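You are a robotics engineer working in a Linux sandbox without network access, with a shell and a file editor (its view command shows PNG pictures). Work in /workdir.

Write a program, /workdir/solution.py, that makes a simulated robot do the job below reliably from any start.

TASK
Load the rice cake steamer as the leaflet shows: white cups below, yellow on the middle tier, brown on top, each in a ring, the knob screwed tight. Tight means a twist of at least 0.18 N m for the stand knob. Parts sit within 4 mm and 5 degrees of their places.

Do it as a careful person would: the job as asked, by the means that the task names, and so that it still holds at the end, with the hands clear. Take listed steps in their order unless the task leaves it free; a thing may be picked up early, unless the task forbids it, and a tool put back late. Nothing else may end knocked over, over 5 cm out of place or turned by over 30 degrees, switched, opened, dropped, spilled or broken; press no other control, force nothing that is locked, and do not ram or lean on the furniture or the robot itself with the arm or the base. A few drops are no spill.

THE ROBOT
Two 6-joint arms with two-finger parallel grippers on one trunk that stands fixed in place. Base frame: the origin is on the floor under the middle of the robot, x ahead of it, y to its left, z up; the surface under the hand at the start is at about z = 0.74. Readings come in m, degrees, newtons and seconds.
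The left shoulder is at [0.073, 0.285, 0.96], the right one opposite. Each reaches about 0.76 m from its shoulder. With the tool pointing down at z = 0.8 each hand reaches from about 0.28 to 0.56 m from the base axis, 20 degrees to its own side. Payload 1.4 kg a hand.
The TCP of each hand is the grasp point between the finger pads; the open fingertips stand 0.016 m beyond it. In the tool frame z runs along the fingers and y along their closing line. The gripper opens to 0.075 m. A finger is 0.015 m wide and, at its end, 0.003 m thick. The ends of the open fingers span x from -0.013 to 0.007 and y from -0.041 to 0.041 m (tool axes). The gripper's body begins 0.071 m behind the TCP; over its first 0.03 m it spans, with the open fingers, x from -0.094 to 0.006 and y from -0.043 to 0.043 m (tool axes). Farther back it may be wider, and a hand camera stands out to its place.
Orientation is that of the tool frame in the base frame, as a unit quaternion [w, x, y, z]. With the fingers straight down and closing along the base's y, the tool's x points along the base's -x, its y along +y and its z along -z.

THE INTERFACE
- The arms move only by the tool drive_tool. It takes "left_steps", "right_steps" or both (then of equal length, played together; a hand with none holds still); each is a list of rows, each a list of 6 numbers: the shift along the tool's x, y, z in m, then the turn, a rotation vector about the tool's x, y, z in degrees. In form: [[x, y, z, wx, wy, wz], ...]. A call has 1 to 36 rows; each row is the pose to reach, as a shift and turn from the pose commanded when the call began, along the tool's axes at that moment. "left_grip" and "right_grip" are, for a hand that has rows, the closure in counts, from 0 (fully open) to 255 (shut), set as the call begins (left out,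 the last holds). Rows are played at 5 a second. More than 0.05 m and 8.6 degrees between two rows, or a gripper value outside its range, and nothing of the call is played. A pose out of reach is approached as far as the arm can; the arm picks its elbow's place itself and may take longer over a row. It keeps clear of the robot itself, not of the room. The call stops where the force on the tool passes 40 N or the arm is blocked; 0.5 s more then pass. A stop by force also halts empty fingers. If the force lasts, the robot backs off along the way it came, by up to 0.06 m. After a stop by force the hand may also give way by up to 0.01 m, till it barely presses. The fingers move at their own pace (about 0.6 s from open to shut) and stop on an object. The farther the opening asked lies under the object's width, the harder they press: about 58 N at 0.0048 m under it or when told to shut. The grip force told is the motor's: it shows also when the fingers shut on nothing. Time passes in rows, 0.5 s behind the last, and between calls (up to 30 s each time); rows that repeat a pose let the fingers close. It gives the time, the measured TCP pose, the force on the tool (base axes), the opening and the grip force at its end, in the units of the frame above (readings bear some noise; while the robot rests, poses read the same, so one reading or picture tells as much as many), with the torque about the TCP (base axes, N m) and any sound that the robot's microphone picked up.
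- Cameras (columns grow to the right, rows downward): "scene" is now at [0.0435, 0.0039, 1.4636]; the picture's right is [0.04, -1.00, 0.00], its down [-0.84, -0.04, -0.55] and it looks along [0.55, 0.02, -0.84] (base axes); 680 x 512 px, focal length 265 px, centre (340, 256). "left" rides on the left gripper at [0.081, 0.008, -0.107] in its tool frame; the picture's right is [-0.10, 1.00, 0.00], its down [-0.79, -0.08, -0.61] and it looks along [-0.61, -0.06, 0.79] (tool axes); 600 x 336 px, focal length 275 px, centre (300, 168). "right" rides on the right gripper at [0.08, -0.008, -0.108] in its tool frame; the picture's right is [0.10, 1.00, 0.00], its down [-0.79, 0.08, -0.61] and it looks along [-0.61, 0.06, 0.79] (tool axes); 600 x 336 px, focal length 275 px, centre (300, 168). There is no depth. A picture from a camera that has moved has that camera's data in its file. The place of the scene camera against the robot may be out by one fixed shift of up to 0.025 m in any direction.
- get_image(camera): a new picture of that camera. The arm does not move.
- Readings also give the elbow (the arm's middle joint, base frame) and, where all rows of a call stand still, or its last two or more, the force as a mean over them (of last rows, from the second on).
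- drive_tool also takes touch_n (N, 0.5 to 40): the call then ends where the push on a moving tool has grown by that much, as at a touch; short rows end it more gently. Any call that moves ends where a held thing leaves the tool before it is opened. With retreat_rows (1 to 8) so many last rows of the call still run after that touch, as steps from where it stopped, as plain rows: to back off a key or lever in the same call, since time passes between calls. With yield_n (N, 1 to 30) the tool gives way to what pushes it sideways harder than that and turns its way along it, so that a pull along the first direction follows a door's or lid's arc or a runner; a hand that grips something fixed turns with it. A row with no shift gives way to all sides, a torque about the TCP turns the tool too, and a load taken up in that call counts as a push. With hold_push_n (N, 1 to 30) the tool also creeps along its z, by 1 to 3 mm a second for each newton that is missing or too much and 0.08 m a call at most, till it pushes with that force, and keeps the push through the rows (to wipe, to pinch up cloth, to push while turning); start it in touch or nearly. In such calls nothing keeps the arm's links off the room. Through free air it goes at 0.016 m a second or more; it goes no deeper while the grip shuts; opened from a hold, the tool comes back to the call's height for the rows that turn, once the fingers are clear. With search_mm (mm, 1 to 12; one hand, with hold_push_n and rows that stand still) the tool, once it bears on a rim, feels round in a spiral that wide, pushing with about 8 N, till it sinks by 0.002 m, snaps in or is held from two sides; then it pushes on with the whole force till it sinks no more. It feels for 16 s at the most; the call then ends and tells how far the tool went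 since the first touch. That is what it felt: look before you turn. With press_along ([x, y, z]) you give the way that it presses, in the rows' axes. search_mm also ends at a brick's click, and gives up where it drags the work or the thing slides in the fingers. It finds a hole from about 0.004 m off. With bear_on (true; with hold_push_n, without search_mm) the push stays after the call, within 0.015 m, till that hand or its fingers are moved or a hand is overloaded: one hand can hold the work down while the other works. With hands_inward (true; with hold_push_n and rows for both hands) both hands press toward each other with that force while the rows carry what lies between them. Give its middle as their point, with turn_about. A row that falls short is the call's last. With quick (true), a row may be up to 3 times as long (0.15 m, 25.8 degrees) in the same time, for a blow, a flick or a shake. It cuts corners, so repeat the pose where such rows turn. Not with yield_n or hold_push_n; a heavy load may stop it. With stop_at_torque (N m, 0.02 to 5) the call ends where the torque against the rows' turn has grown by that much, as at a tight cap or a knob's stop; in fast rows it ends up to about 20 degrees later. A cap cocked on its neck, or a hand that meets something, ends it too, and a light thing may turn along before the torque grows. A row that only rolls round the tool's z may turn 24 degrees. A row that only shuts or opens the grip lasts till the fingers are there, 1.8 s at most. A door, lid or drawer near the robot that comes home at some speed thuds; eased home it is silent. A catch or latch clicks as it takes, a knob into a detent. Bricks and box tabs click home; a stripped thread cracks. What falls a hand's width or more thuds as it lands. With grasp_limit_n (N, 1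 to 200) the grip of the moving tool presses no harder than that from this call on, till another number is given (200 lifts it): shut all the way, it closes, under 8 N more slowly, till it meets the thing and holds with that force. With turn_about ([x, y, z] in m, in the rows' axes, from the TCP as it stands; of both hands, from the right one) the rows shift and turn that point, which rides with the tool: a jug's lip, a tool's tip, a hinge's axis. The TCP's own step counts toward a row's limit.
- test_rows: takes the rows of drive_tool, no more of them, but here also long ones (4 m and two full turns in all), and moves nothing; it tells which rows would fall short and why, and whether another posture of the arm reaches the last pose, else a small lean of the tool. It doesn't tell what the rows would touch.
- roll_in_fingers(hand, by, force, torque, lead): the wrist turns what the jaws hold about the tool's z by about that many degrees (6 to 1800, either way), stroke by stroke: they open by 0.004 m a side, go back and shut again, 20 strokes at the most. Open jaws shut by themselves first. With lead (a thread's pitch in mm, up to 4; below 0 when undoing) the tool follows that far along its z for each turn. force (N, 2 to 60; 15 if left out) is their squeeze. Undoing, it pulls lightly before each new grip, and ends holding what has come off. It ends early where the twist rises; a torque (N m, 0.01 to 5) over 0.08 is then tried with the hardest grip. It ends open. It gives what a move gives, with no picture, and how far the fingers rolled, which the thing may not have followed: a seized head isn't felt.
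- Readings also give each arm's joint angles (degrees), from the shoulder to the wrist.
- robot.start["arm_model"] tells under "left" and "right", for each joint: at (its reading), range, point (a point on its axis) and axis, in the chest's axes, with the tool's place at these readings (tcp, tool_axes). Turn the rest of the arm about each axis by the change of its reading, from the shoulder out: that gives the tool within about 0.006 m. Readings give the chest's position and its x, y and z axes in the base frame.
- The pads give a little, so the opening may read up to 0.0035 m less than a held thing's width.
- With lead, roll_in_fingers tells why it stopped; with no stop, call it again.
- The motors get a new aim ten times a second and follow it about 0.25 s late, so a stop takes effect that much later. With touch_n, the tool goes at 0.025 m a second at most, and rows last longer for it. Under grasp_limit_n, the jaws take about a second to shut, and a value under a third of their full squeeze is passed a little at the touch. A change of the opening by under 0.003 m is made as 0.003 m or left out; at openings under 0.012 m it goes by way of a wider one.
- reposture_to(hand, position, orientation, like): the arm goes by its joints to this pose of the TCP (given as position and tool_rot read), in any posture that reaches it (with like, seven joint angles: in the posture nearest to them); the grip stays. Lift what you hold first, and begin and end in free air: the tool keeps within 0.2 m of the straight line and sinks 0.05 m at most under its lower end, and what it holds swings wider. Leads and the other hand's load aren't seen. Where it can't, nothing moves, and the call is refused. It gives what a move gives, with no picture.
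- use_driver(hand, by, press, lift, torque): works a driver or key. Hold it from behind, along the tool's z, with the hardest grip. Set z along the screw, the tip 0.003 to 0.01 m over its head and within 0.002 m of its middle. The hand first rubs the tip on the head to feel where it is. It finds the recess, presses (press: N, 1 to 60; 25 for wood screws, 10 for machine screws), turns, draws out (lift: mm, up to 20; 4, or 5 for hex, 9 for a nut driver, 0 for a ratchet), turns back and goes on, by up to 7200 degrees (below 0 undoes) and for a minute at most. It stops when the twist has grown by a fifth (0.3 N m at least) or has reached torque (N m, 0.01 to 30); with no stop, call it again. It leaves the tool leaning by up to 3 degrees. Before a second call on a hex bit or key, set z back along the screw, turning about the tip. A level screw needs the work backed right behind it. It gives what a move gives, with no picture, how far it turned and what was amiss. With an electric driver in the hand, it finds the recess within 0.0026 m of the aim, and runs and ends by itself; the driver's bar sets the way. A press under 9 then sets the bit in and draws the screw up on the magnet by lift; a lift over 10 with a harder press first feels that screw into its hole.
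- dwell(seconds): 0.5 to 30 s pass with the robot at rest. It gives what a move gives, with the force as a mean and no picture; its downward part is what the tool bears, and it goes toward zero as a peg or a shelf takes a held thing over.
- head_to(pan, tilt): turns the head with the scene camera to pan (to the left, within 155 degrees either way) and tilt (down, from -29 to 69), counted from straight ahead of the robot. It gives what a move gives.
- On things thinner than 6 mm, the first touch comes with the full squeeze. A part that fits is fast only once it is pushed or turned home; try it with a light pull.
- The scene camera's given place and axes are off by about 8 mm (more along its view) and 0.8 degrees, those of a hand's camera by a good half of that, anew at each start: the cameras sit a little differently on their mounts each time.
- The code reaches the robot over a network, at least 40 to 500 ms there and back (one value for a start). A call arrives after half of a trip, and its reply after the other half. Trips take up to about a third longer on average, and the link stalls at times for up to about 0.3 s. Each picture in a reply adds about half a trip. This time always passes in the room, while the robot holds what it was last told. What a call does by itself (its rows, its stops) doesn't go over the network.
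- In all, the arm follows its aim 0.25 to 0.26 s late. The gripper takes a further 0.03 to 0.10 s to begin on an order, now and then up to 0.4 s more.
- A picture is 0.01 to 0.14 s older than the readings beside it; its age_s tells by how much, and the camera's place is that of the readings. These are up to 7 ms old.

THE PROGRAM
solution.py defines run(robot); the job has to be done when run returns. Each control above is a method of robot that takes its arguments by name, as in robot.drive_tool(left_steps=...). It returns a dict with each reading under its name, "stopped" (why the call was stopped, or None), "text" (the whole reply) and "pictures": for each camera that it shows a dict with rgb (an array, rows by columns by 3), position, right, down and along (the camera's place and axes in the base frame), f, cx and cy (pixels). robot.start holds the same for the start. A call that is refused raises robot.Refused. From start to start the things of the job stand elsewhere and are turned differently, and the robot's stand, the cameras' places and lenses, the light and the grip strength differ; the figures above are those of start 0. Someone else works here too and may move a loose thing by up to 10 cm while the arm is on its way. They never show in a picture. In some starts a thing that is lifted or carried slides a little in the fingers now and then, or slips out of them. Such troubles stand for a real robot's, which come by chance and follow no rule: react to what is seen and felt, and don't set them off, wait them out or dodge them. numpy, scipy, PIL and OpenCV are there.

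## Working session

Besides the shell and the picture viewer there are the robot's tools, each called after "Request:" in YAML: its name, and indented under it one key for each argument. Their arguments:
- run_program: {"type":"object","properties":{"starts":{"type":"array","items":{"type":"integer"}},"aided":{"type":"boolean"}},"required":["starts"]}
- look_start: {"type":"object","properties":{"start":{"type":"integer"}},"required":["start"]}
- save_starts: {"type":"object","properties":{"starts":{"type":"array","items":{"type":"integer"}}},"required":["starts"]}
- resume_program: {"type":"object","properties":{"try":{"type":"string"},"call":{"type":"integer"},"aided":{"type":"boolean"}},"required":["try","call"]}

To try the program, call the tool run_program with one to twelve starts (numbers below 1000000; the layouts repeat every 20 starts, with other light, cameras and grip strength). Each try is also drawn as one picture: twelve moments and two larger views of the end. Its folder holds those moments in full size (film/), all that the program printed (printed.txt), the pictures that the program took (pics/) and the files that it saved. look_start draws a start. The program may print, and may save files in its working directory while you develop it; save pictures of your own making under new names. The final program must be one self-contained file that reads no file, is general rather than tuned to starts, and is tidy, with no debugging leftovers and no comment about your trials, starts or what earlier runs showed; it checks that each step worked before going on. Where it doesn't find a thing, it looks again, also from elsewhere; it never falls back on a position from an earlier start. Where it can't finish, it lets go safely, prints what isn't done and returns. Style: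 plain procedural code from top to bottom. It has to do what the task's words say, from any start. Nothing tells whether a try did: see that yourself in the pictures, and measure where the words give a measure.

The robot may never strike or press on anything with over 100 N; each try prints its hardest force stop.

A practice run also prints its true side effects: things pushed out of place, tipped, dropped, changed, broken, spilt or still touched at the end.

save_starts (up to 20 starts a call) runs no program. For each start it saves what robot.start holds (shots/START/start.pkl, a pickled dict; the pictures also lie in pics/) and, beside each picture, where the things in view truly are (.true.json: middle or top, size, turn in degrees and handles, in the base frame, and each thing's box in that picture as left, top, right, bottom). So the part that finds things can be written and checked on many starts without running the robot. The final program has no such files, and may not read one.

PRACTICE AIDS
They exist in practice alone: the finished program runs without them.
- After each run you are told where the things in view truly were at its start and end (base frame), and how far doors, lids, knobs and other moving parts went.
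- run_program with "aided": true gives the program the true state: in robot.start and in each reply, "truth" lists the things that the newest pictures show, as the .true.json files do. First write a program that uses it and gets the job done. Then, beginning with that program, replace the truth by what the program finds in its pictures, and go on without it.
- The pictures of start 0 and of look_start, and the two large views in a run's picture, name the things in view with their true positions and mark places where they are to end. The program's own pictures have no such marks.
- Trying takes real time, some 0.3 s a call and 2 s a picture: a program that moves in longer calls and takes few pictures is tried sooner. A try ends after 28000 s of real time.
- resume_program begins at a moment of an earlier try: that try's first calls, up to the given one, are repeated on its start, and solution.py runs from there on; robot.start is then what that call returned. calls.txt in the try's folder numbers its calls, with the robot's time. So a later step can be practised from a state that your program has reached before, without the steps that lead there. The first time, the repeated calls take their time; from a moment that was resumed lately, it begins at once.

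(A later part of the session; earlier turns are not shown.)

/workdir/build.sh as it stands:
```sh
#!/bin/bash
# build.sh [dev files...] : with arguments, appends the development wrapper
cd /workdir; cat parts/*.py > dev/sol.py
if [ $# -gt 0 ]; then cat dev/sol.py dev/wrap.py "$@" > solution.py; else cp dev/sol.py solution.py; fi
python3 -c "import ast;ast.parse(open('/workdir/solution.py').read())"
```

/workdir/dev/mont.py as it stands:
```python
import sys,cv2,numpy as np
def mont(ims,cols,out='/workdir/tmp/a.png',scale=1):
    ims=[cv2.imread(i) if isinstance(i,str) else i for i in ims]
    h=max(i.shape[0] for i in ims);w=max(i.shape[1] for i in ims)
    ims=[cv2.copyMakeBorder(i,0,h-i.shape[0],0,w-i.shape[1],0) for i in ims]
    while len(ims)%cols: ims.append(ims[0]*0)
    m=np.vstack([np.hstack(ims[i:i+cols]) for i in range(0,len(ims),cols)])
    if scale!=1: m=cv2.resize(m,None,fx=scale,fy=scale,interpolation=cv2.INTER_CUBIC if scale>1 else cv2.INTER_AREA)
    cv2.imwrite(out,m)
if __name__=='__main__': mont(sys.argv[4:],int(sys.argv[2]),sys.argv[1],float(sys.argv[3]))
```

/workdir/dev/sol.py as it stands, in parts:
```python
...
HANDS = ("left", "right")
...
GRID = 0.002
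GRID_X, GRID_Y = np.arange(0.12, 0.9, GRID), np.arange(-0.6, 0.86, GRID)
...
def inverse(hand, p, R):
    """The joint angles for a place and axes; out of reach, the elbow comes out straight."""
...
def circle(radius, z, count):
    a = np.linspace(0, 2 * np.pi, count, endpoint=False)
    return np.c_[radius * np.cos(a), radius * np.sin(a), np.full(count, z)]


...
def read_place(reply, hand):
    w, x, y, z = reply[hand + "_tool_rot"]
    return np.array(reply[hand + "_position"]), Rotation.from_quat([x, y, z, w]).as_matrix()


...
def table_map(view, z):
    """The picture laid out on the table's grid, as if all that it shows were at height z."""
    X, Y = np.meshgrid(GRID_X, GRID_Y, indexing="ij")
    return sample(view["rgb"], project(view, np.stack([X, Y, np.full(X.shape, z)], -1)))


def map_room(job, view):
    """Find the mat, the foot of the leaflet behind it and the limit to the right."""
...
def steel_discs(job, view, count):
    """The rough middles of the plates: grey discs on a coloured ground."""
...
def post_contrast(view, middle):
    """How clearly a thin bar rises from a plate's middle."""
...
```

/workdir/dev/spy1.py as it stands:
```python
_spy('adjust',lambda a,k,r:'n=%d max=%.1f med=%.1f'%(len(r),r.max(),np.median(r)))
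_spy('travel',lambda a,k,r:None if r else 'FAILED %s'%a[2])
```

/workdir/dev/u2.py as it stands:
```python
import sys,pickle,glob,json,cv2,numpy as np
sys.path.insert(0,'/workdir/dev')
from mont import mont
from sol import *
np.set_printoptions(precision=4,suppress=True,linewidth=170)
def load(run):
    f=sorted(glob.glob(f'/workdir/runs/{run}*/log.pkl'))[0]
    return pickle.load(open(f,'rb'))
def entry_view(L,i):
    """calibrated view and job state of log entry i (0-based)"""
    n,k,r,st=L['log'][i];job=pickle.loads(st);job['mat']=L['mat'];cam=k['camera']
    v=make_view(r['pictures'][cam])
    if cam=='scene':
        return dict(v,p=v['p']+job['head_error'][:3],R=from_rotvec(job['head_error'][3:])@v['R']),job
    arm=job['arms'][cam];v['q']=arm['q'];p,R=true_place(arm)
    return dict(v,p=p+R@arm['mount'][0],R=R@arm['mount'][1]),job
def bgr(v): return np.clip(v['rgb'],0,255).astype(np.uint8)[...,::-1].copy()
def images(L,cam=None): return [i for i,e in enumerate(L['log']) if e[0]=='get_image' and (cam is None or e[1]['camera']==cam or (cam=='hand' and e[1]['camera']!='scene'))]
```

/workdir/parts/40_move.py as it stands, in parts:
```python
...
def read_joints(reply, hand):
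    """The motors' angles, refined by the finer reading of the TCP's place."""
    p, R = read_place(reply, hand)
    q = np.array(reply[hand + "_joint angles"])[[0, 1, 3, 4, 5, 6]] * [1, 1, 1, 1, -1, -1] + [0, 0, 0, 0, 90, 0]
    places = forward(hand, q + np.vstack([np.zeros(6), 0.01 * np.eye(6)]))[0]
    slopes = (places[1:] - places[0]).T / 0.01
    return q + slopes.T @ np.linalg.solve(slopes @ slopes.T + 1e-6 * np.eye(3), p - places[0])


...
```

Request:
run_program:
  starts: [22,23,25,28,30,32,33,34,35,36,39,26]
  aided: true

```text
start 22: the program ran to its end; ended at 105 s after 36 calls; force stops 0; side effects: none; picture: runs/012_start22/film.png
truly, at the start (base frame, m): steamer stand middle [0.365, 0.053, 0.829], turned -90.0 degrees; white batter cup middle [0.232, -0.249, 0.764], turned -62.0 degrees; white batter cup middle [0.224, 0.08, 0.764], turned -98.0 degrees; white batter cup middle [0.44, -0.172, 0.764], turned 90.0 degrees; white batter cup middle [0.446, -0.275, 0.764], turned -169.0 degrees; steamer tier middle [0.42, 0.253, 0.771], turned -70.0 degrees; yellow batter cup middle [0.472, -0.363, 0.764], turned -91.0 degrees; yellow batter cup middle [0.345, -0.332, 0.764], turned 90.0 degrees; yellow batter cup middle [0.344, -0.404, 0.754], turned 22.0 degrees; yellow batter cup middle [0.348, -0.228, 0.764], turned 132.0 degrees; steamer tier middle [0.27, 0.388, 0.771], turned -50.0 degrees; brown batter cup middle [0.213, -0.367, 0.764], turned -13.0 degrees; brown batter cup middle [0.316, -0.118, 0.764], turned 178.0 degrees; brown batter cup middle [0.47, -0.093, 0.764], turned 175.0 degrees; brown batter cup middle [0.21, -0.167, 0.764], turned -144.0 degrees; stand knob middle [0.236, 0.182, 0.762], turned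 -102.0 degrees
truly, at the end (base frame, m): steamer stand middle [0.365, 0.053, 0.829], turned -90.0 degrees; white batter cup middle [0.232, -0.249, 0.764], turned -62.0 degrees; white batter cup middle [0.224, 0.08, 0.764], turned -98.0 degrees; white batter cup middle [0.44, -0.172, 0.764], turned 90.0 degrees; white batter cup middle [0.446, -0.275, 0.764], turned -169.0 degrees; steamer tier middle [0.42, 0.253, 0.771], turned -70.0 degrees; yellow batter cup middle [0.472, -0.363, 0.764], turned -91.0 degrees; yellow batter cup middle [0.345, -0.332, 0.764], turned 90.0 degrees; yellow batter cup middle [0.344, -0.404, 0.754], turned 22.0 degrees; yellow batter cup middle [0.348, -0.228, 0.764], turned 132.0 degrees; steamer tier middle [0.27, 0.388, 0.771], turned -50.0 degrees; brown batter cup middle [0.213, -0.367, 0.764], turned -13.0 degrees; brown batter cup middle [0.316, -0.118, 0.764], turned 178.0 degrees; brown batter cup middle [0.47, -0.093, 0.764], turned 175.0 degrees; brown batter cup middle [0.21, -0.167, 0.764], turned -144.0 degrees; stand knob middle [0.236, 0.182, 0.762], turned -102.0 degrees
  [9] drive_tool None ["left hand out of reach, approached as far as the arm can: row 2 (row 2: the arm would meet the robot's body; short by 0.006 m and 4.0 degrees)"]
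  [9] travel FAILED [  0.3272   0.3412   1.0022 -56.3138   0.       0.    ] (0.1s)
  [33] drive_tool None ["left hand out of reach, approached as far as the arm can: row 15 (row 15: the arm would meet the robot's body; short by 0.005 m and 0.0 degrees)"]
  [33] travel FAILED [ 0.09  0.51  0.99 80.    0.    0.  ] (0.0s)
calibrated False
gauge rot 0.22 shift (-3.4-17.5j) resid [1.8 3.7 2.4]

start 23: the program ran to its end; ended at 87 s after 33 calls; force stops 0; side effects: none; picture: runs/012_start23/film.png
truly, at the start (base frame, m): steamer stand middle [0.515, 0.053, 0.829], turned -90.0 degrees; white batter cup middle [0.4, -0.252, 0.764], turned 90.0 degrees; white batter cup middle [0.374, -0.036, 0.764], turned -165.0 degrees; white batter cup middle [0.59, -0.172, 0.764], turned 90.0 degrees; white batter cup middle [0.59, -0.252, 0.764], turned 90.0 degrees; steamer tier middle [0.57, 0.253, 0.771], turned -70.0 degrees; yellow batter cup middle [0.565, -0.342, 0.764], turned -155.0 degrees; yellow batter cup middle [0.49, -0.316, 0.764], turned -174.0 degrees; yellow batter cup middle [0.495, -0.172, 0.764], turned 90.0 degrees; yellow batter cup middle [0.482, -0.246, 0.764], turned -65.0 degrees; steamer tier middle [0.432, 0.486, 0.771], turned 22.0 degrees; brown batter cup middle [0.405, -0.36, 0.764], turned 78.0 degrees; brown batter cup middle [0.495, -0.092, 0.764], turned 90.0 degrees; brown batter cup middle [0.588, -0.08, 0.764], turned -99.0 degrees; brown batter cup middle [0.385, -0.177, 0.764], turned -26.0 degrees; stand knob middle [0.335, 0.23, 0.762], turned -168.0 degrees
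truly, at the end (base frame, m): steamer stand middle [0.515, 0.053, 0.829], turned -90.0 degrees; white batter cup middle [0.4, -0.252, 0.764], turned 90.0 degrees; white batter cup middle [0.374, -0.036, 0.764], turned -165.0 degrees; white batter cup middle [0.59, -0.172, 0.764], turned 90.0 degrees; white batter cup middle [0.59, -0.252, 0.764], turned 90.0 degrees; steamer tier middle [0.57, 0.253, 0.771], turned -70.0 degrees; yellow batter cup middle [0.565, -0.342, 0.764], turned -155.0 degrees; yellow batter cup middle [0.49, -0.316, 0.764], turned -174.0 degrees; yellow batter cup middle [0.495, -0.172, 0.764], turned 90.0 degrees; yellow batter cup middle [0.482, -0.246, 0.764], turned -65.0 degrees; steamer tier middle [0.432, 0.486, 0.771], turned 22.0 degrees; brown batter cup middle [0.405, -0.36, 0.764], turned 78.0 degrees; brown batter cup middle [0.495, -0.092, 0.764], turned 90.0 degrees; brown batter cup middle [0.588, -0.08, 0.764], turned -99.0 degrees; brown batter cup middle [0.385, -0.177, 0.764], turned -26.0 degrees; stand knob middle [0.335, 0.23, 0.762], turned -168.0 degrees
  [9] drive_tool None ["left hand out of reach, approached as far as the arm can: row 1 (row 1: the arm would meet the robot's body; short by 0.007 m and 5.0 degrees)"]
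  [9] travel FAILED [  0.5355   0.3048   0.9136 -71.7253  10.       0.    ] (0.1s)
calibrated False
gauge rot -0.18 shift (-4.5+20.1j) resid [3.9 5.8 2.9]
  [33] drive_tool None ["left hand out of reach, approached as far as the arm can: row 1 (row 1: the arm would meet the robot's body; short by 0.003 m and 2.0 degrees)"]
  [33] travel FAILED [ 0.09  0.51  0.99 80.    0.    0.  ] (0.1s)

start 25: the program ran to its end; ended at 80 s after 31 calls; force stops 0; side effects: none; picture: runs/012_start25/film.png
truly, at the start (base frame, m): steamer stand middle [0.451, 0.15, 0.829], turned -91.0 degrees; white batter cup middle [0.333, -0.154, 0.764], turned 89.0 degrees; white batter cup middle [0.404, 0.013, 0.764], turned -102.0 degrees; white batter cup middle [0.523, -0.076, 0.764], turned 89.0 degrees; white batter cup middle [0.509, -0.151, 0.764], turned 149.0 degrees; steamer tier middle [0.508, 0.349, 0.771], turned -71.0 degrees; yellow batter cup middle [0.491, -0.253, 0.764], turned -10.0 degrees; yellow batter cup middle [0.57, -0.265, 0.764], turned -154.0 degrees; yellow batter cup middle [0.428, -0.075, 0.764], turned 89.0 degrees; yellow batter cup middle [0.428, -0.155, 0.764], turned 89.0 degrees; steamer tier middle [0.359, 0.486, 0.771], turned -51.0 degrees; brown batter cup middle [0.364, -0.223, 0.764], turned 90.0 degrees; brown batter cup middle [0.295, 0.106, 0.764], turned -83.0 degrees; brown batter cup middle [0.611, -0.145, 0.76], turned -144.0 degrees; brown batter cup middle [0.299, -0.067, 0.764], turned -127.0 degrees; stand knob middle [0.292, 0.226, 0.762], turned 94.0 degrees
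truly, at the end (base frame, m): steamer stand middle [0.451, 0.15, 0.829], turned -91.0 degrees; white batter cup middle [0.333, -0.154, 0.764], turned 89.0 degrees; white batter cup middle [0.404, 0.013, 0.764], turned -102.0 degrees; white batter cup middle [0.523, -0.076, 0.764], turned 89.0 degrees; white batter cup middle [0.509, -0.151, 0.764], turned 149.0 degrees; steamer tier middle [0.508, 0.349, 0.771], turned -71.0 degrees; yellow batter cup middle [0.491, -0.253, 0.764], turned -10.0 degrees; yellow batter cup middle [0.57, -0.265, 0.764], turned -154.0 degrees; yellow batter cup middle [0.428, -0.075, 0.764], turned 89.0 degrees; yellow batter cup middle [0.428, -0.155, 0.764], turned 89.0 degrees; steamer tier middle [0.359, 0.486, 0.771], turned -51.0 degrees; brown batter cup middle [0.364, -0.223, 0.764], turned 90.0 degrees; brown batter cup middle [0.295, 0.106, 0.764], turned -83.0 degrees; brown batter cup middle [0.611, -0.145, 0.76], turned -144.0 degrees; brown batter cup middle [0.299, -0.067, 0.764], turned -127.0 degrees; stand knob middle [0.292, 0.226, 0.762], turned 94.0 degrees
  [9] drive_tool None ["left hand out of reach, approached as far as the arm can: row 1 (row 1: the arm would meet the robot's body; short by 0.004 m and 3.0 degrees)"]
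  [9] travel FAILED [  0.4429   0.3072   0.9418 -53.0618   0.       0.    ] (0.1s)
calibrated False
gauge rot -2.14 shift (21.2-19.1j) resid [3.2 5.3 2.8]
  [31] drive_tool None ["left hand out of reach, approached as far as the arm can: row 2 (row 2: the arm would meet the robot's body; short by 0.007 m and 5.0 degrees)"]
  [31] travel FAILED [ 0.09  0.51  0.99 80.    0.    0.  ] (0.1s)

start 28: the program ran to its end; ended at 87 s after 32 calls; force stops 0; side effects: none; picture: runs/012_start28/film.png
truly, at the start (base frame, m): steamer stand middle [0.415, 0.053, 0.829], turned -90.0 degrees; white batter cup middle [0.249, -0.264, 0.764], turned 155.0 degrees; white batter cup middle [0.269, 0.084, 0.764], turned -131.0 degrees; white batter cup middle [0.49, -0.172, 0.764], turned 90.0 degrees; white batter cup middle [0.49, -0.252, 0.764], turned 90.0 degrees; steamer tier middle [0.47, 0.253, 0.771], turned -70.0 degrees; yellow batter cup middle [0.49, -0.332, 0.764], turned 90.0 degrees; yellow batter cup middle [0.371, -0.347, 0.764], turned -22.0 degrees; yellow batter cup middle [0.395, -0.172, 0.764], turned 90.0 degrees; yellow batter cup middle [0.326, -0.259, 0.764], turned 87.0 degrees; steamer tier middle [0.32, 0.388, 0.771], turned -50.0 degrees; brown batter cup middle [0.299, -0.358, 0.764], turned -6.0 degrees; brown batter cup middle [0.398, -0.104, 0.764], turned -84.0 degrees; brown batter cup middle [0.58, -0.289, 0.759], turned -39.0 degrees; brown batter cup middle [0.3, -0.172, 0.764], turned 90.0 degrees; stand knob middle [0.267, 0.009, 0.762], turned 44.0 degrees
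truly, at the end (base frame, m): steamer stand middle [0.415, 0.053, 0.829], turned -90.0 degrees; white batter cup middle [0.249, -0.264, 0.764], turned 155.0 degrees; white batter cup middle [0.269, 0.084, 0.764], turned -131.0 degrees; white batter cup middle [0.49, -0.172, 0.764], turned 90.0 degrees; white batter cup middle [0.49, -0.252, 0.764], turned 90.0 degrees; steamer tier middle [0.47, 0.253, 0.771], turned -70.0 degrees; yellow batter cup middle [0.49, -0.332, 0.764], turned 90.0 degrees; yellow batter cup middle [0.371, -0.347, 0.764], turned -22.0 degrees; yellow batter cup middle [0.395, -0.172, 0.764], turned 90.0 degrees; yellow batter cup middle [0.326, -0.259, 0.764], turned 87.0 degrees; steamer tier middle [0.32, 0.388, 0.771], turned -50.0 degrees; brown batter cup middle [0.299, -0.358, 0.764], turned -6.0 degrees; brown batter cup middle [0.398, -0.104, 0.764], turned -84.0 degrees; brown batter cup middle [0.58, -0.289, 0.759], turned -39.0 degrees; brown batter cup middle [0.3, -0.172, 0.764], turned 90.0 degrees; stand knob middle [0.267, 0.009, 0.762], turned 44.0 degrees
  [9] drive_tool None ["left hand out of reach, approached as far as the arm can: row 3 (row 3: the arm would meet the robot's body; short by 0.008 m and 6.0 degrees)"]
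  [9] travel FAILED [  0.3652   0.3277   0.9913 -49.3161   0.       0.    ] (0.1s)
  [19] drive_tool None ["left hand out of reach, approached as far as the arm can: row 18 (row 18: the arm would meet the robot's body; short by 0.01 m and 2.0 degrees)"]
  [19] travel FAILED [  0.2949   0.3014   0.9913 -34.3161   0.       0.    ] (0.0s)
  [29] drive_tool None ["left hand out of reach, approached as far as the arm can: row 6 (row 6: the arm would meet the robot's body; short by 0.003 m and 1.0 degrees)"]
  [29] travel FAILED [ 0.09  0.51  0.99 80.    0.    0.  ] (0.0s)
calibrated False
gauge rot -0.12 shift (15.4-0.8j) resid [4.5 4.4 1.3]

start 30: the program ran to its end; ended at 42 s after 26 calls; force stops 0; side effects: none; picture: runs/012_start30/film.png
truly, at the start (base frame, m): steamer stand middle [0.468, 0.062, 0.829], turned -90.0 degrees; white batter cup middle [0.323, -0.234, 0.764], turned -136.0 degrees; white batter cup middle [0.322, -0.046, 0.764], turned -31.0 degrees; white batter cup middle [0.542, -0.163, 0.764], turned 90.0 degrees; white batter cup middle [0.552, -0.25, 0.764], turned -142.0 degrees; steamer tier middle [0.524, 0.262, 0.771], turned -70.0 degrees; yellow batter cup middle [0.541, -0.323, 0.764], turned 90.0 degrees; yellow batter cup middle [0.431, -0.317, 0.764], turned 0.0 degrees; yellow batter cup middle [0.447, -0.163, 0.764], turned 90.0 degrees; yellow batter cup middle [0.466, -0.228, 0.764], turned -16.0 degrees; steamer tier middle [0.375, 0.398, 0.771], turned -50.0 degrees; brown batter cup middle [0.351, -0.322, 0.764], turned 90.0 degrees; brown batter cup middle [0.296, -0.145, 0.764], turned 143.0 degrees; brown batter cup middle [0.632, -0.282, 0.759], turned 108.0 degrees; brown batter cup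 middle [0.435, -0.431, 0.754], turned -5.0 degrees; stand knob middle [0.304, 0.125, 0.762], turned -64.0 degrees
truly, at the end (base frame, m): steamer stand middle [0.468, 0.062, 0.829], turned -90.0 degrees; white batter cup middle [0.323, -0.234, 0.764], turned -136.0 degrees; white batter cup middle [0.322, -0.046, 0.764], turned -31.0 degrees; white batter cup middle [0.542, -0.163, 0.764], turned 90.0 degrees; white batter cup middle [0.552, -0.25, 0.764], turned -142.0 degrees; steamer tier middle [0.524, 0.262, 0.771], turned -70.0 degrees; yellow batter cup middle [0.541, -0.323, 0.764], turned 90.0 degrees; yellow batter cup middle [0.431, -0.317, 0.764], turned 0.0 degrees; yellow batter cup middle [0.447, -0.163, 0.764], turned 90.0 degrees; yellow batter cup middle [0.466, -0.228, 0.764], turned -16.0 degrees; steamer tier middle [0.375, 0.398, 0.771], turned -50.0 degrees; brown batter cup middle [0.351, -0.322, 0.764], turned 90.0 degrees; brown batter cup middle [0.296, -0.145, 0.764], turned 143.0 degrees; brown batter cup middle [0.632, -0.282, 0.759], turned 108.0 degrees; brown batter cup middle [0.435, -0.431, 0.754], turned -5.0 degrees; stand knob middle [0.304, 0.125, 0.762], turned -64.0 degrees
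  [9] drive_tool None ["left hand out of reach, approached as far as the arm can: row 2 (row 2: the arm would meet the robot's body; short by 0.006 m and 4.0 degrees)"]
  [9] travel FAILED [  0.3949   0.3011   0.9805 -49.3406   0.       0.    ] (0.1s)
  [14] drive_tool None ["left hand out of reach, approached as far as the arm can: row 8 (row 8: the arm would meet the robot's body; short by 0.002 m and 3.0 degrees)"]
  [14] travel FAILED [ 0.1903  0.1131  0.9805 10.6594  0.      0.    ] (0.1s)
  [15] reposture_to stopped (left hand): the arm was blocked (arm near the robot's body); the commanded pose is now the measured one ['stops so far: 1', "stopped (left hand): the arm was blocked (arm near the robot's body); the commanded pose is now the measured one"]
  [16] drive_tool None ['stops so far: 1']
  [17] dwell None ['stops so far: 1']
  [19] drive_tool None ["left hand out of reach, approached as far as the arm can: row 4 (row 4: the arm would meet the robot's body; short by 0.018 m and 4.0 degrees)", 'stops so far: 1']
  [19] travel FAILED [  0.2663   0.6648   0.9167 -46.3804  10.       0.    ] (0.0s)
  [20] drive_tool None ["left hand out of reach, approached as far as the arm can: row 3 (row 3: the arm would meet the robot's body; short by 0.0 m and 3.0 degrees)", 'stops so far: 1']
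  [20] travel FAILED [  0.3172   0.0959   1.0019  66.5764 -10.       0.    ] (0.0s)
  [21] drive_tool None ["left hand out of reach, approached as far as the arm can: row 1 (row 1: the arm would meet the robot's body; short by 0.007 m and 3.0 degrees)", 'stops so far: 1']
  [21] travel FAILED [ 0.09  0.51  0.99 80.    0.    0.  ] (0.0s)
calibrated False
gauge rot -0.61 shift (-9.9-28.9j) resid [3.2 4.4 5. ]
  [22] drive_tool None ["left hand out of reach, approached as far as the arm can: row 1 (row 1: the arm would meet the robot's body; short by 0.006 m and 3.0 degrees)", 'stops so far: 1']
  [22] travel FAILED [ 0.09  0.51  0.99 80.    0.    0.  ] (0.0s)

start 32: the program ran to its end; ended at 22 s after 9 calls; force stops 0; side effects: none; picture: runs/012_start32/film.png
truly, at the start (base frame, m): steamer stand middle [0.465, 0.253, 0.829], turned -90.0 degrees; white batter cup middle [0.302, -0.045, 0.764], turned 158.0 degrees; white batter cup middle [0.291, 0.122, 0.764], turned -79.0 degrees; white batter cup middle [0.559, 0.016, 0.764], turned 11.0 degrees; white batter cup middle [0.54, -0.052, 0.764], turned 90.0 degrees; steamer tier middle [0.52, 0.453, 0.771], turned -70.0 degrees; yellow batter cup middle [0.546, -0.166, 0.764], turned -109.0 degrees; yellow batter cup middle [0.455, -0.124, 0.764], turned -64.0 degrees; yellow batter cup middle [0.445, 0.028, 0.764], turned 90.0 degrees; yellow batter cup middle [0.463, -0.041, 0.764], turned 147.0 degrees; steamer tier middle [0.388, 0.678, 0.771], turned 85.0 degrees; brown batter cup middle [0.35, -0.132, 0.764], turned 90.0 degrees; brown batter cup middle [0.403, 0.112, 0.764], turned -11.0 degrees; brown batter cup middle [0.54, 0.108, 0.764], turned 90.0 degrees; brown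 batter cup middle [0.35, 0.028, 0.764], turned 90.0 degrees; stand knob middle [0.285, 0.225, 0.762], turned -8.0 degrees
truly, at the end (base frame, m): steamer stand middle [0.465, 0.253, 0.829], turned -90.0 degrees; white batter cup middle [0.302, -0.045, 0.764], turned 158.0 degrees; white batter cup middle [0.291, 0.122, 0.764], turned -79.0 degrees; white batter cup middle [0.559, 0.016, 0.764], turned 11.0 degrees; white batter cup middle [0.54, -0.052, 0.764], turned 90.0 degrees; steamer tier middle [0.52, 0.453, 0.771], turned -70.0 degrees; yellow batter cup middle [0.546, -0.166, 0.764], turned -109.0 degrees; yellow batter cup middle [0.455, -0.124, 0.764], turned -64.0 degrees; yellow batter cup middle [0.445, 0.028, 0.764], turned 90.0 degrees; yellow batter cup middle [0.463, -0.041, 0.764], turned 147.0 degrees; brown batter cup middle [0.35, -0.132, 0.764], turned 90.0 degrees; brown batter cup middle [0.403, 0.112, 0.764], turned -11.0 degrees; brown batter cup middle [0.54, 0.108, 0.764], turned 90.0 degrees; brown batter cup middle [0.35, 0.028, 0.764], turned 90.0 degrees; stand knob middle [0.285, 0.225, 0.762], turned -8.0 degrees; blue prep board middle [0.445, 0.253, 0.745], turned -90.0 degrees
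calibrated False
solution.py:883: RuntimeWarning: invalid value encountered in scalar divide
  A,B=np.array(A),np.array(B);r=((A-A.mean()).conj()*(B-B.mean())).sum();r/=abs(r)
gauge rot nan shift (1542.3-461.3j) resid [nan nan nan]
  [9] drive_tool None ["left hand out of reach, approached as far as the arm can: row 2 (row 2: the arm would meet the robot's body; short by 0.005 m and 3.0 degrees)"]
  [9] travel FAILED [ 0.09  0.51  0.99 80.    0.    0.  ] (0.1s)

start 33: the program ran to its end; ended at 90 s after 32 calls; force stops 0; side effects: none; picture: runs/012_start33/film.png
truly, at the start (base frame, m): steamer stand middle [0.415, 0.103, 0.829], turned -90.0 degrees; white batter cup middle [0.325, -0.214, 0.764], turned -162.0 degrees; white batter cup middle [0.353, -0.039, 0.764], turned -111.0 degrees; white batter cup middle [0.5, -0.132, 0.764], turned 161.0 degrees; white batter cup middle [0.252, -0.2, 0.764], turned 163.0 degrees; steamer tier middle [0.47, 0.303, 0.771], turned -70.0 degrees; yellow batter cup middle [0.53, -0.271, 0.764], turned 12.0 degrees; yellow batter cup middle [0.436, -0.252, 0.764], turned -33.0 degrees; yellow batter cup middle [0.421, -0.349, 0.754], turned 73.0 degrees; yellow batter cup middle [0.395, -0.178, 0.764], turned -78.0 degrees; steamer tier middle [0.32, 0.438, 0.771], turned -50.0 degrees; brown batter cup middle [0.249, -0.294, 0.764], turned 107.0 degrees; brown batter cup middle [0.29, 0.188, 0.764], turned -104.0 degrees; brown batter cup middle [0.542, -0.049, 0.764], turned -37.0 degrees; brown batter cup middle [0.3, -0.122, 0.764], turned 90.0 degrees; stand knob middle [0.284, 0.262, 0.762], turned 138.0 degrees
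truly, at the end (base frame, m): steamer stand middle [0.415, 0.103, 0.829], turned -90.0 degrees; white batter cup middle [0.325, -0.214, 0.764], turned -162.0 degrees; white batter cup middle [0.353, -0.039, 0.764], turned -111.0 degrees; white batter cup middle [0.5, -0.132, 0.764], turned 161.0 degrees; white batter cup middle [0.252, -0.2, 0.764], turned 163.0 degrees; steamer tier middle [0.47, 0.303, 0.771], turned -70.0 degrees; yellow batter cup middle [0.53, -0.271, 0.764], turned 12.0 degrees; yellow batter cup middle [0.436, -0.252, 0.764], turned -33.0 degrees; yellow batter cup middle [0.421, -0.349, 0.754], turned 73.0 degrees; yellow batter cup middle [0.395, -0.178, 0.764], turned -78.0 degrees; steamer tier middle [0.32, 0.438, 0.771], turned -50.0 degrees; brown batter cup middle [0.249, -0.294, 0.764], turned 107.0 degrees; brown batter cup middle [0.29, 0.188, 0.764], turned -104.0 degrees; brown batter cup middle [0.542, -0.049, 0.764], turned -37.0 degrees; brown batter cup middle [0.3, -0.122, 0.764], turned 90.0 degrees; stand knob middle [0.284, 0.262, 0.762], turned 138.0 degrees
  [9] drive_tool None ["left hand out of reach, approached as far as the arm can: row 1 (row 1: the arm would meet the robot's body; short by 0.004 m and 3.0 degrees)"]
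  [9] travel FAILED [  0.4539   0.2656   0.9348 -71.8896   0.       0.    ] (0.1s)
calibrated False
gauge rot -0.06 shift (2.7+18.6j) resid [3.1 1.7 4.2]
  [32] drive_tool None ["left hand out of reach, approached as far as the arm can: row 3 (row 3: the arm would meet the robot's body; short by 0.006 m and 4.0 degrees)"]
  [32] travel FAILED [ 0.09  0.51  0.99 80.    0.    0.  ] (0.1s)

start 34: the program ran to its end; ended at 21 s after 8 calls; force stops 0; side effects: none; picture: runs/012_start34/film.png
truly, at the start (base frame, m): steamer stand middle [0.468, 0.143, 0.829], turned 97.0 degrees; white batter cup middle [0.33, -0.152, 0.764], turned -10.0 degrees; white batter cup middle [0.297, -0.006, 0.764], turned -170.0 degrees; white batter cup middle [0.544, -0.063, 0.764], turned 91.0 degrees; white batter cup middle [0.579, -0.16, 0.764], turned -94.0 degrees; steamer tier middle [0.516, 0.362, 0.771], turned -69.0 degrees; yellow batter cup middle [0.49, -0.215, 0.764], turned -168.0 degrees; yellow batter cup middle [0.419, -0.25, 0.764], turned -84.0 degrees; yellow batter cup middle [0.378, -0.068, 0.764], turned 111.0 degrees; yellow batter cup middle [0.455, -0.128, 0.764], turned -172.0 degrees; steamer tier middle [0.386, 0.571, 0.771], turned 176.0 degrees; brown batter cup middle [0.314, -0.237, 0.764], turned -126.0 degrees; brown batter cup middle [0.316, 0.217, 0.764], turned -62.0 degrees; brown batter cup middle [0.599, 0.009, 0.764], turned -119.0 degrees; brown batter cup middle [0.501, -0.298, 0.754], turned 48.0 degrees; stand knob middle [0.333, 0.359, 0.762], turned 171.0 degrees
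truly, at the end (base frame, m): steamer stand middle [0.468, 0.143, 0.829], turned 97.0 degrees; white batter cup middle [0.33, -0.152, 0.764], turned -10.0 degrees; white batter cup middle [0.297, -0.006, 0.764], turned -170.0 degrees; white batter cup middle [0.544, -0.063, 0.764], turned 91.0 degrees; white batter cup middle [0.579, -0.16, 0.764], turned -94.0 degrees; steamer tier middle [0.516, 0.362, 0.771], turned -69.0 degrees; yellow batter cup middle [0.49, -0.215, 0.764], turned -168.0 degrees; yellow batter cup middle [0.419, -0.25, 0.764], turned -84.0 degrees; yellow batter cup middle [0.378, -0.068, 0.764], turned 111.0 degrees; yellow batter cup middle [0.455, -0.128, 0.764], turned -172.0 degrees; steamer tier middle [0.386, 0.571, 0.771], turned 176.0 degrees; brown batter cup middle [0.314, -0.237, 0.764], turned -126.0 degrees; brown batter cup middle [0.316, 0.217, 0.764], turned -62.0 degrees; brown batter cup middle [0.599, 0.009, 0.764], turned -119.0 degrees; brown batter cup middle [0.501, -0.298, 0.754], turned 48.0 degrees; stand knob middle [0.333, 0.359, 0.762], turned 171.0 degrees
calibrated False
solution.py:883: RuntimeWarning: invalid value encountered in scalar divide
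  A,B=np.array(A),np.array(B);r=((A-A.mean()).conj()*(B-B.mean())).sum();r/=abs(r)
gauge rot nan shift (1543.3-358.7j) resid [nan nan nan]
  [8] drive_tool None ["left hand out of reach, approached as far as the arm can: row 2 (row 2: the arm would meet the robot's body; short by 0.009 m and 6.0 degrees)"]
  [8] travel FAILED [ 0.09  0.51  0.99 80.    0.    0.  ] (0.1s)

start 35: the program ran to its end; ended at 23 s after 9 calls; force stops 0; side effects: none; picture: runs/012_start35/film.png
truly, at the start (base frame, m): steamer stand middle [0.507, 0.059, 0.829], turned -88.0 degrees; white batter cup middle [0.402, -0.249, 0.764], turned 92.0 degrees; white batter cup middle [0.35, 0.083, 0.764], turned 174.0 degrees; white batter cup middle [0.589, -0.163, 0.764], turned 92.0 degrees; white batter cup middle [0.592, -0.243, 0.764], turned 92.0 degrees; steamer tier middle [0.556, 0.261, 0.771], turned -68.0 degrees; yellow batter cup middle [0.577, -0.33, 0.764], turned -144.0 degrees; yellow batter cup middle [0.499, -0.326, 0.764], turned 92.0 degrees; yellow batter cup middle [0.494, -0.166, 0.764], turned 92.0 degrees; yellow batter cup middle [0.484, -0.263, 0.764], turned -93.0 degrees; steamer tier middle [0.402, 0.391, 0.771], turned -48.0 degrees; brown batter cup middle [0.404, -0.329, 0.764], turned 92.0 degrees; brown batter cup middle [0.518, -0.092, 0.764], turned 23.0 degrees; brown batter cup middle [0.679, -0.272, 0.76], turned 123.0 degrees; brown batter cup middle [0.399, -0.169, 0.764], turned 92.0 degrees; stand knob middle [0.378, 0.183, 0.762], turned 1.0 degrees
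truly, at the end (base frame, m): steamer stand middle [0.507, 0.059, 0.829], turned -88.0 degrees; white batter cup middle [0.402, -0.249, 0.764], turned 92.0 degrees; white batter cup middle [0.35, 0.083, 0.764], turned 174.0 degrees; white batter cup middle [0.589, -0.163, 0.764], turned 92.0 degrees; white batter cup middle [0.592, -0.243, 0.764], turned 92.0 degrees; steamer tier middle [0.556, 0.261, 0.771], turned -68.0 degrees; yellow batter cup middle [0.577, -0.33, 0.764], turned -144.0 degrees; yellow batter cup middle [0.499, -0.326, 0.764], turned 92.0 degrees; yellow batter cup middle [0.494, -0.166, 0.764], turned 92.0 degrees; yellow batter cup middle [0.484, -0.263, 0.764], turned -93.0 degrees; steamer tier middle [0.402, 0.391, 0.771], turned -48.0 degrees; brown batter cup middle [0.404, -0.329, 0.764], turned 92.0 degrees; brown batter cup middle [0.518, -0.092, 0.764], turned 23.0 degrees; brown batter cup middle [0.679, -0.272, 0.76], turned 123.0 degrees; brown batter cup middle [0.399, -0.169, 0.764], turned 92.0 degrees; stand knob middle [0.378, 0.183, 0.762], turned 1.0 degrees
calibrated False
solution.py:883: RuntimeWarning: invalid value encountered in scalar divide
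  A,B=np.array(A),np.array(B);r=((A-A.mean()).conj()*(B-B.mean())).sum();r/=abs(r)
gauge rot nan shift (1511.7-237j) resid [nan nan nan]
  [9] drive_tool None ["left hand out of reach, approached as far as the arm can: row 2 (row 2: the arm would meet the robot's body; short by 0.005 m and 4.0 degrees)"]
  [9] travel FAILED [ 0.09  0.51  0.99 80.    0.    0.  ] (0.1s)

start 36: the program ran to its end; ended at 89 s after 34 calls; force stops 0; side effects: none; picture: runs/012_start36/film.png
truly, at the start (base frame, m): steamer stand middle [0.514, 0.096, 0.829], turned -90.0 degrees; white batter cup middle [0.4, -0.21, 0.764], turned 90.0 degrees; white batter cup middle [0.399, -0.05, 0.764], turned 90.0 degrees; white batter cup middle [0.59, -0.129, 0.764], turned 90.0 degrees; white batter cup middle [0.59, -0.209, 0.764], turned 90.0 degrees; steamer tier middle [0.568, 0.296, 0.771], turned -70.0 degrees; yellow batter cup middle [0.621, -0.278, 0.764], turned 77.0 degrees; yellow batter cup middle [0.537, -0.307, 0.764], turned 8.0 degrees; yellow batter cup middle [0.495, -0.129, 0.764], turned 90.0 degrees; yellow batter cup middle [0.473, -0.199, 0.764], turned -127.0 degrees; steamer tier middle [0.417, 0.43, 0.771], turned -50.0 degrees; brown batter cup middle [0.424, -0.31, 0.764], turned -169.0 degrees; brown batter cup middle [0.494, -0.049, 0.764], turned 90.0 degrees; brown batter cup middle [0.596, -0.06, 0.764], turned -73.0 degrees; brown batter cup middle [0.4, -0.13, 0.764], turned 90.0 degrees; stand knob middle [0.367, 0.039, 0.762], turned -167.0 degrees
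truly, at the end (base frame, m): steamer stand middle [0.514, 0.096, 0.829], turned -90.0 degrees; white batter cup middle [0.4, -0.21, 0.764], turned 90.0 degrees; white batter cup middle [0.399, -0.05, 0.764], turned 90.0 degrees; white batter cup middle [0.59, -0.129, 0.764], turned 90.0 degrees; white batter cup middle [0.59, -0.209, 0.764], turned 90.0 degrees; steamer tier middle [0.568, 0.296, 0.771], turned -70.0 degrees; yellow batter cup middle [0.621, -0.278, 0.764], turned 77.0 degrees; yellow batter cup middle [0.537, -0.307, 0.764], turned 8.0 degrees; yellow batter cup middle [0.495, -0.129, 0.764], turned 90.0 degrees; yellow batter cup middle [0.473, -0.199, 0.764], turned -127.0 degrees; steamer tier middle [0.417, 0.43, 0.771], turned -50.0 degrees; brown batter cup middle [0.424, -0.31, 0.764], turned -169.0 degrees; brown batter cup middle [0.494, -0.049, 0.764], turned 90.0 degrees; brown batter cup middle [0.596, -0.06, 0.764], turned -73.0 degrees; brown batter cup middle [0.4, -0.13, 0.764], turned 90.0 degrees; stand knob middle [0.367, 0.039, 0.762], turned -167.0 degrees
  [9] drive_tool None ["left hand out of reach, approached as far as the arm can: row 2 (row 2: the arm would meet the robot's body; short by 0.008 m and 6.0 degrees)"]
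  [9] travel FAILED [  0.4113   0.3305   0.9777 -40.8075   0.       0.    ] (0.1s)
  [14] drive_tool None ["left hand out of reach, approached as far as the arm can: row 22 (row 22: the arm would meet the robot's body; short by 0.002 m and 5.0 degrees)"]
  [14] travel FAILED [ 0.2453  0.127   0.9777 19.1925  0.      0.    ] (0.0s)
calibrated False
gauge rot 1.34 shift (-14.6-8.1j) resid [3.4 5.  2.8]
  [32] drive_tool None ["left hand out of reach, approached as far as the arm can: row 2 (row 2: the arm would meet the robot's body; short by 0.006 m and 4.0 degrees)"]
  [32] travel FAILED [ 0.09  0.51  0.99 80.    0.    0.  ] (0.1s)

start 39: the program ran to its end; ended at 85 s after 32 calls; force stops 0; side effects: none; picture: runs/012_start39/film.png
truly, at the start (base frame, m): steamer stand middle [0.53, 0.138, 0.829], turned -91.0 degrees; white batter cup middle [0.361, -0.156, 0.764], turned -121.0 degrees; white batter cup middle [0.284, 0.067, 0.764], turned 74.0 degrees; white batter cup middle [0.503, -0.314, 0.754], turned -179.0 degrees; white batter cup middle [0.535, -0.148, 0.764], turned 90.0 degrees; steamer tier middle [0.511, 0.357, 0.771], turned -70.0 degrees; yellow batter cup middle [0.535, -0.228, 0.764], turned 90.0 degrees; yellow batter cup middle [0.44, -0.228, 0.764], turned 90.0 degrees; yellow batter cup middle [0.416, -0.07, 0.764], turned 103.0 degrees; yellow batter cup middle [0.44, -0.148, 0.764], turned 90.0 degrees; steamer tier middle [0.361, 0.491, 0.771], turned -50.0 degrees; brown batter cup middle [0.296, -0.248, 0.764], turned -26.0 degrees; brown batter cup middle [0.439, 0.012, 0.764], turned 90.0 degrees; brown batter cup middle [0.634, -0.151, 0.754], turned -81.0 degrees; brown batter cup middle [0.344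, -0.069, 0.764], turned 90.0 degrees; stand knob middle [0.272, 0.239, 0.762], turned -108.0 degrees
truly, at the end (base frame, m): steamer stand middle [0.53, 0.138, 0.829], turned -91.0 degrees; white batter cup middle [0.361, -0.156, 0.764], turned -121.0 degrees; white batter cup middle [0.284, 0.067, 0.764], turned 74.0 degrees; white batter cup middle [0.503, -0.314, 0.754], turned -179.0 degrees; white batter cup middle [0.535, -0.148, 0.764], turned 90.0 degrees; steamer tier middle [0.511, 0.357, 0.771], turned -70.0 degrees; yellow batter cup middle [0.535, -0.228, 0.764], turned 90.0 degrees; yellow batter cup middle [0.44, -0.228, 0.764], turned 90.0 degrees; yellow batter cup middle [0.416, -0.07, 0.764], turned 103.0 degrees; yellow batter cup middle [0.44, -0.148, 0.764], turned 90.0 degrees; steamer tier middle [0.361, 0.491, 0.771], turned -50.0 degrees; brown batter cup middle [0.296, -0.248, 0.764], turned -26.0 degrees; brown batter cup middle [0.439, 0.012, 0.764], turned 90.0 degrees; brown batter cup middle [0.634, -0.151, 0.754], turned -81.0 degrees; brown batter cup middle [0.344, -0.069, 0.764], turned 90.0 degrees; stand knob middle [0.272, 0.239, 0.762], turned -108.0 degrees
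  [9] drive_tool None ["left hand out of reach, approached as far as the arm can: row 2 (row 2: the arm would meet the robot's body; short by 0.009 m and 6.0 degrees)"]
  [9] travel FAILED [  0.4801   0.3831   0.9371 -49.5913  10.       0.    ] (0.1s)
  [14] drive_tool None ["left hand out of reach, approached as far as the arm can: row 18 (row 18: the arm would meet the robot's body; short by 0.004 m and 7.0 degrees)"]
  [14] travel FAILED [ 0.3116  0.1413  0.9761 25.4087  0.      0.    ] (0.0s)
calibrated False
gauge rot -0.59 shift (20.7-10j) resid [1.4 3.  2.1]
  [30] drive_tool None ["left hand out of reach, approached as far as the arm can: row 2 (row 2: the arm would meet the robot's body; short by 0.006 m and 5.0 degrees)"]
  [30] travel FAILED [ 0.09  0.51  0.99 80.    0.    0.  ] (0.1s)

start 26: the program ran to its end; ended at 87 s after 31 calls; force stops 0; side effects: none; picture: runs/012_start26/film.png
truly, at the start (base frame, m): steamer stand middle [0.558, 0.196, 0.829], turned -89.0 degrees; white batter cup middle [0.365, -0.102, 0.764], turned -8.0 degrees; white batter cup middle [0.342, 0.149, 0.764], turned 39.0 degrees; white batter cup middle [0.576, -0.017, 0.764], turned 90.0 degrees; white batter cup middle [0.576, -0.097, 0.764], turned 90.0 degrees; steamer tier middle [0.555, 0.408, 0.771], turned -70.0 degrees; yellow batter cup middle [0.629, -0.19, 0.764], turned -142.0 degrees; yellow batter cup middle [0.463, -0.201, 0.764], turned 177.0 degrees; yellow batter cup middle [0.454, -0.271, 0.754], turned 82.0 degrees; yellow batter cup middle [0.501, -0.132, 0.764], turned 178.0 degrees; steamer tier middle [0.405, 0.542, 0.771], turned -50.0 degrees; brown batter cup middle [0.353, -0.169, 0.764], turned -11.0 degrees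; brown batter cup middle [0.43, 0.057, 0.764], turned -156.0 degrees; brown batter cup middle [0.636, 0.047, 0.764], turned 100.0 degrees; brown batter cup middle [0.39, -0.034, 0.764], turned -168.0 degrees; stand knob middle [0.336, 0.216, 0.762], turned 36.0 degrees
truly, at the end (base frame, m): steamer stand middle [0.558, 0.196, 0.829], turned -89.0 degrees; white batter cup middle [0.365, -0.102, 0.764], turned -8.0 degrees; white batter cup middle [0.342, 0.149, 0.764], turned 39.0 degrees; white batter cup middle [0.576, -0.017, 0.764], turned 90.0 degrees; white batter cup middle [0.576, -0.097, 0.764], turned 90.0 degrees; steamer tier middle [0.555, 0.408, 0.771], turned -70.0 degrees; yellow batter cup middle [0.629, -0.19, 0.764], turned -142.0 degrees; yellow batter cup middle [0.463, -0.201, 0.764], turned 177.0 degrees; yellow batter cup middle [0.454, -0.271, 0.754], turned 82.0 degrees; yellow batter cup middle [0.501, -0.132, 0.764], turned 178.0 degrees; steamer tier middle [0.405, 0.542, 0.771], turned -50.0 degrees; brown batter cup middle [0.353, -0.169, 0.764], turned -11.0 degrees; brown batter cup middle [0.43, 0.057, 0.764], turned -156.0 degrees; brown batter cup middle [0.636, 0.047, 0.764], turned 100.0 degrees; brown batter cup middle [0.39, -0.034, 0.764], turned -168.0 degrees; stand knob middle [0.336, 0.216, 0.762], turned 36.0 degrees
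  [9] drive_tool None ["left hand out of reach, approached as far as the arm can: row 2 (row 2: the arm would meet the robot's body; short by 0.008 m and 6.0 degrees)"]
  [9] travel FAILED [  0.5236   0.3062   0.9112 -27.5113  10.       0.    ] (0.1s)
calibrated False
gauge rot 0.72 shift (41.5-13.9j) resid [3.4 4.1 1.5]
  [31] drive_tool None ["left hand out of reach, approached as far as the arm can: row 2 (row 2: the arm would meet the robot's body; short by 0.007 m and 5.0 degrees)"]
  [31] travel FAILED [ 0.09  0.51  0.99 80.    0.    0.  ] (0.1s)
```

```bash
cd /workdir/dev; cat > t13.py <<'E'
from u2 import *
L=load('008')
for h in HANDS:
  n=0
  for i,e in enumerate(L['log']):
    if e[0]=='drive_tool' and h+'_steps' in e[1] and n<4: n+=1;print(h,inverse(h,*read_place(e[2],h)).round(1),e[2][h+'_joint angles'])
E
python3 t13.py
```

```text
left [ 81.6  -3.8 106.1  77.9  -0.   -1.5] [-81.5, -3.9, 0.0, 106.1, 77.9, 90.0, -1.5]
left [ 17.6  20.8  90.9  57.   -9.8 -38.4] [-17.6, 20.9, 0.0, 90.9, 57.0, 80.3, -38.4]
left [ -2.3  31.7  79.7  56.8 -16.2 -52.5] [2.3, 31.6, 0.0, 79.8, 56.7, 73.8, -52.4]
left [-12.4  23.9  93.3  43.7   0.6   1.4] [12.4, 24.0, 0.0, 93.2, 43.7, 90.6, 1.3]
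right [-18.6  -5.5 107.5  78.5  -0.2   8.6] [-18.5, -5.6, 0.0, 107.6, 78.5, 90.3, -8.6]
right [ 57.4  59.5  45.1  42.6 -25.1 -34.1] [57.4, 59.5, 0.0, 45.1, 42.5, 115.1, 34.2]
right [46.7 46.8 72.9 21.8 -0.5 -0.9] [46.7, 46.8, 0.0, 73.0, 21.7, 90.5, 0.9]
right [35.5 55.9 52.3 38.6 24.5 33. ] [35.5, 56.0, 0.0, 52.1, 38.8, 65.5, -33.1]
```

```bash
cd /workdir; python3 - <<'E'
s=open('parts/40_move.py').read()
s=s.replace('''[0, 0, 0, 0, 90, 0]
''','''[0, 0, 0, 0, 90, 0]
    if hand == "left":
        q *= [-1, 1, 1, 1, -1, -1]
''')
open('parts/40_move.py','w').write(s)
E
./build.sh dev/spy1.py dev/truthlib.py dev/e4.py; cd dev; cat > t14.py <<'E'
from u2 import *
ims=[]
for f in sorted(glob.glob('/workdir/runs/012*')):
    L=load(f.split('/')[-1]);i=images(L,'scene')[0];v,job=entry_view(L,i)
    ok=map_room(job,v);m=steel_discs(job,v,3)
    im=np.clip(table_map(v,0.765),0,255).astype(np.uint8)[...,::-1].copy()
    cs,_=cv2.findContours((job['mat']>0).astype(np.uint8),1,1);cv2.drawContours(im,cs,-1,(0,255,0),1)
    for p in m: cv2.circle(im,(int((p[1]-GRID_Y[0])/GRID),int((p[0]-GRID_X[0])/GRID)),42,(0,0,255),1)
    for j,b in enumerate(job['back']):
        if b<0.89: im[int((b-GRID_X[0])/GRID),j]=(255,0,255)
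    im=im[::-1,::-1].copy();cv2.putText(im,f[-2:]+' '+' '.join('%.0f'%post_contrast(v,p) for p in m),(5,20),0,0.7,(255,255,255),2);ims.append(im)
mont(ims,3,scale=0.7)
E
python3 t14.py
```

```text
(no output)
```

View /workdir/tmp/a.png

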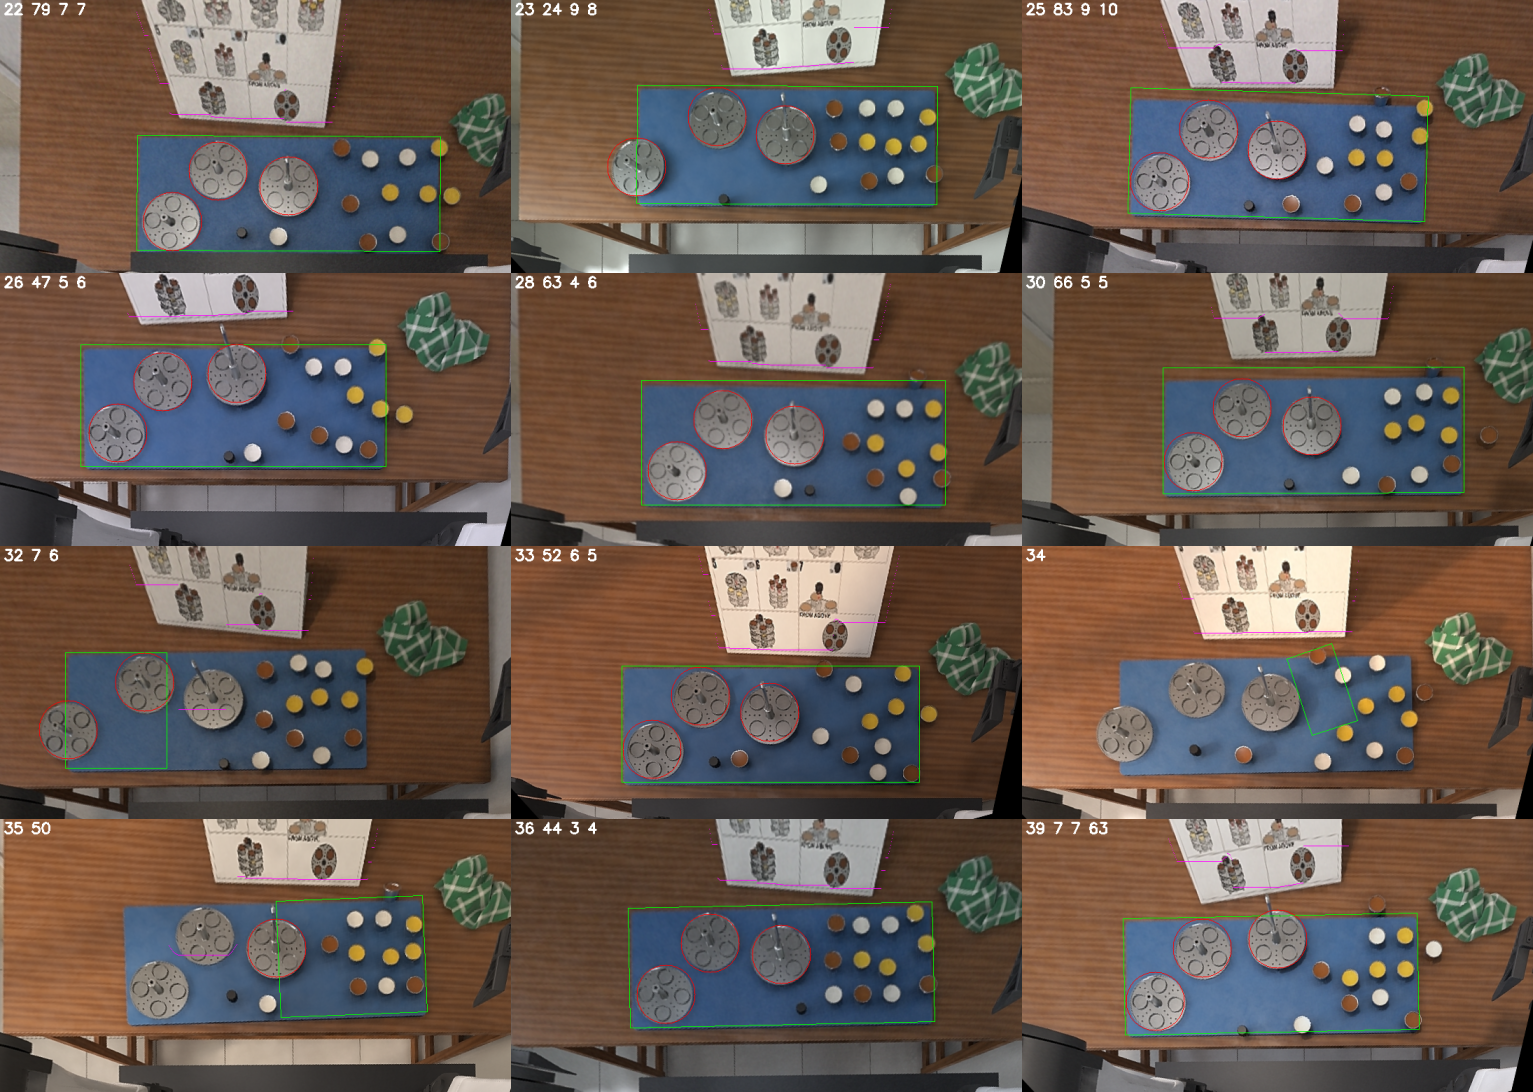

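```bash
cd /workdir/dev; cat > t15.py <<'E'
import cv2,glob,pickle,numpy as np
from mont import mont
L=pickle.load(open(glob.glob('/workdir/runs/008*/log.pkl')[0],'rb'))
ims=[]
for i,(x,y) in ((42,(310,160)),(53,(310,160)),(64,(310,165)),(37,(312,90)),(48,(312,115)),(59,(308,125))):
    im=L['log'][i][2]['pictures']['right']['rgb'][y-50:y+45,x-58:x+58,::-1]
    ims.append(cv2.resize(im,None,fx=4.4,fy=4.4,interpolation=cv2.INTER_CUBIC))
mont(ims,3)
E
python3 t15.py
```

```text
(no output)
```

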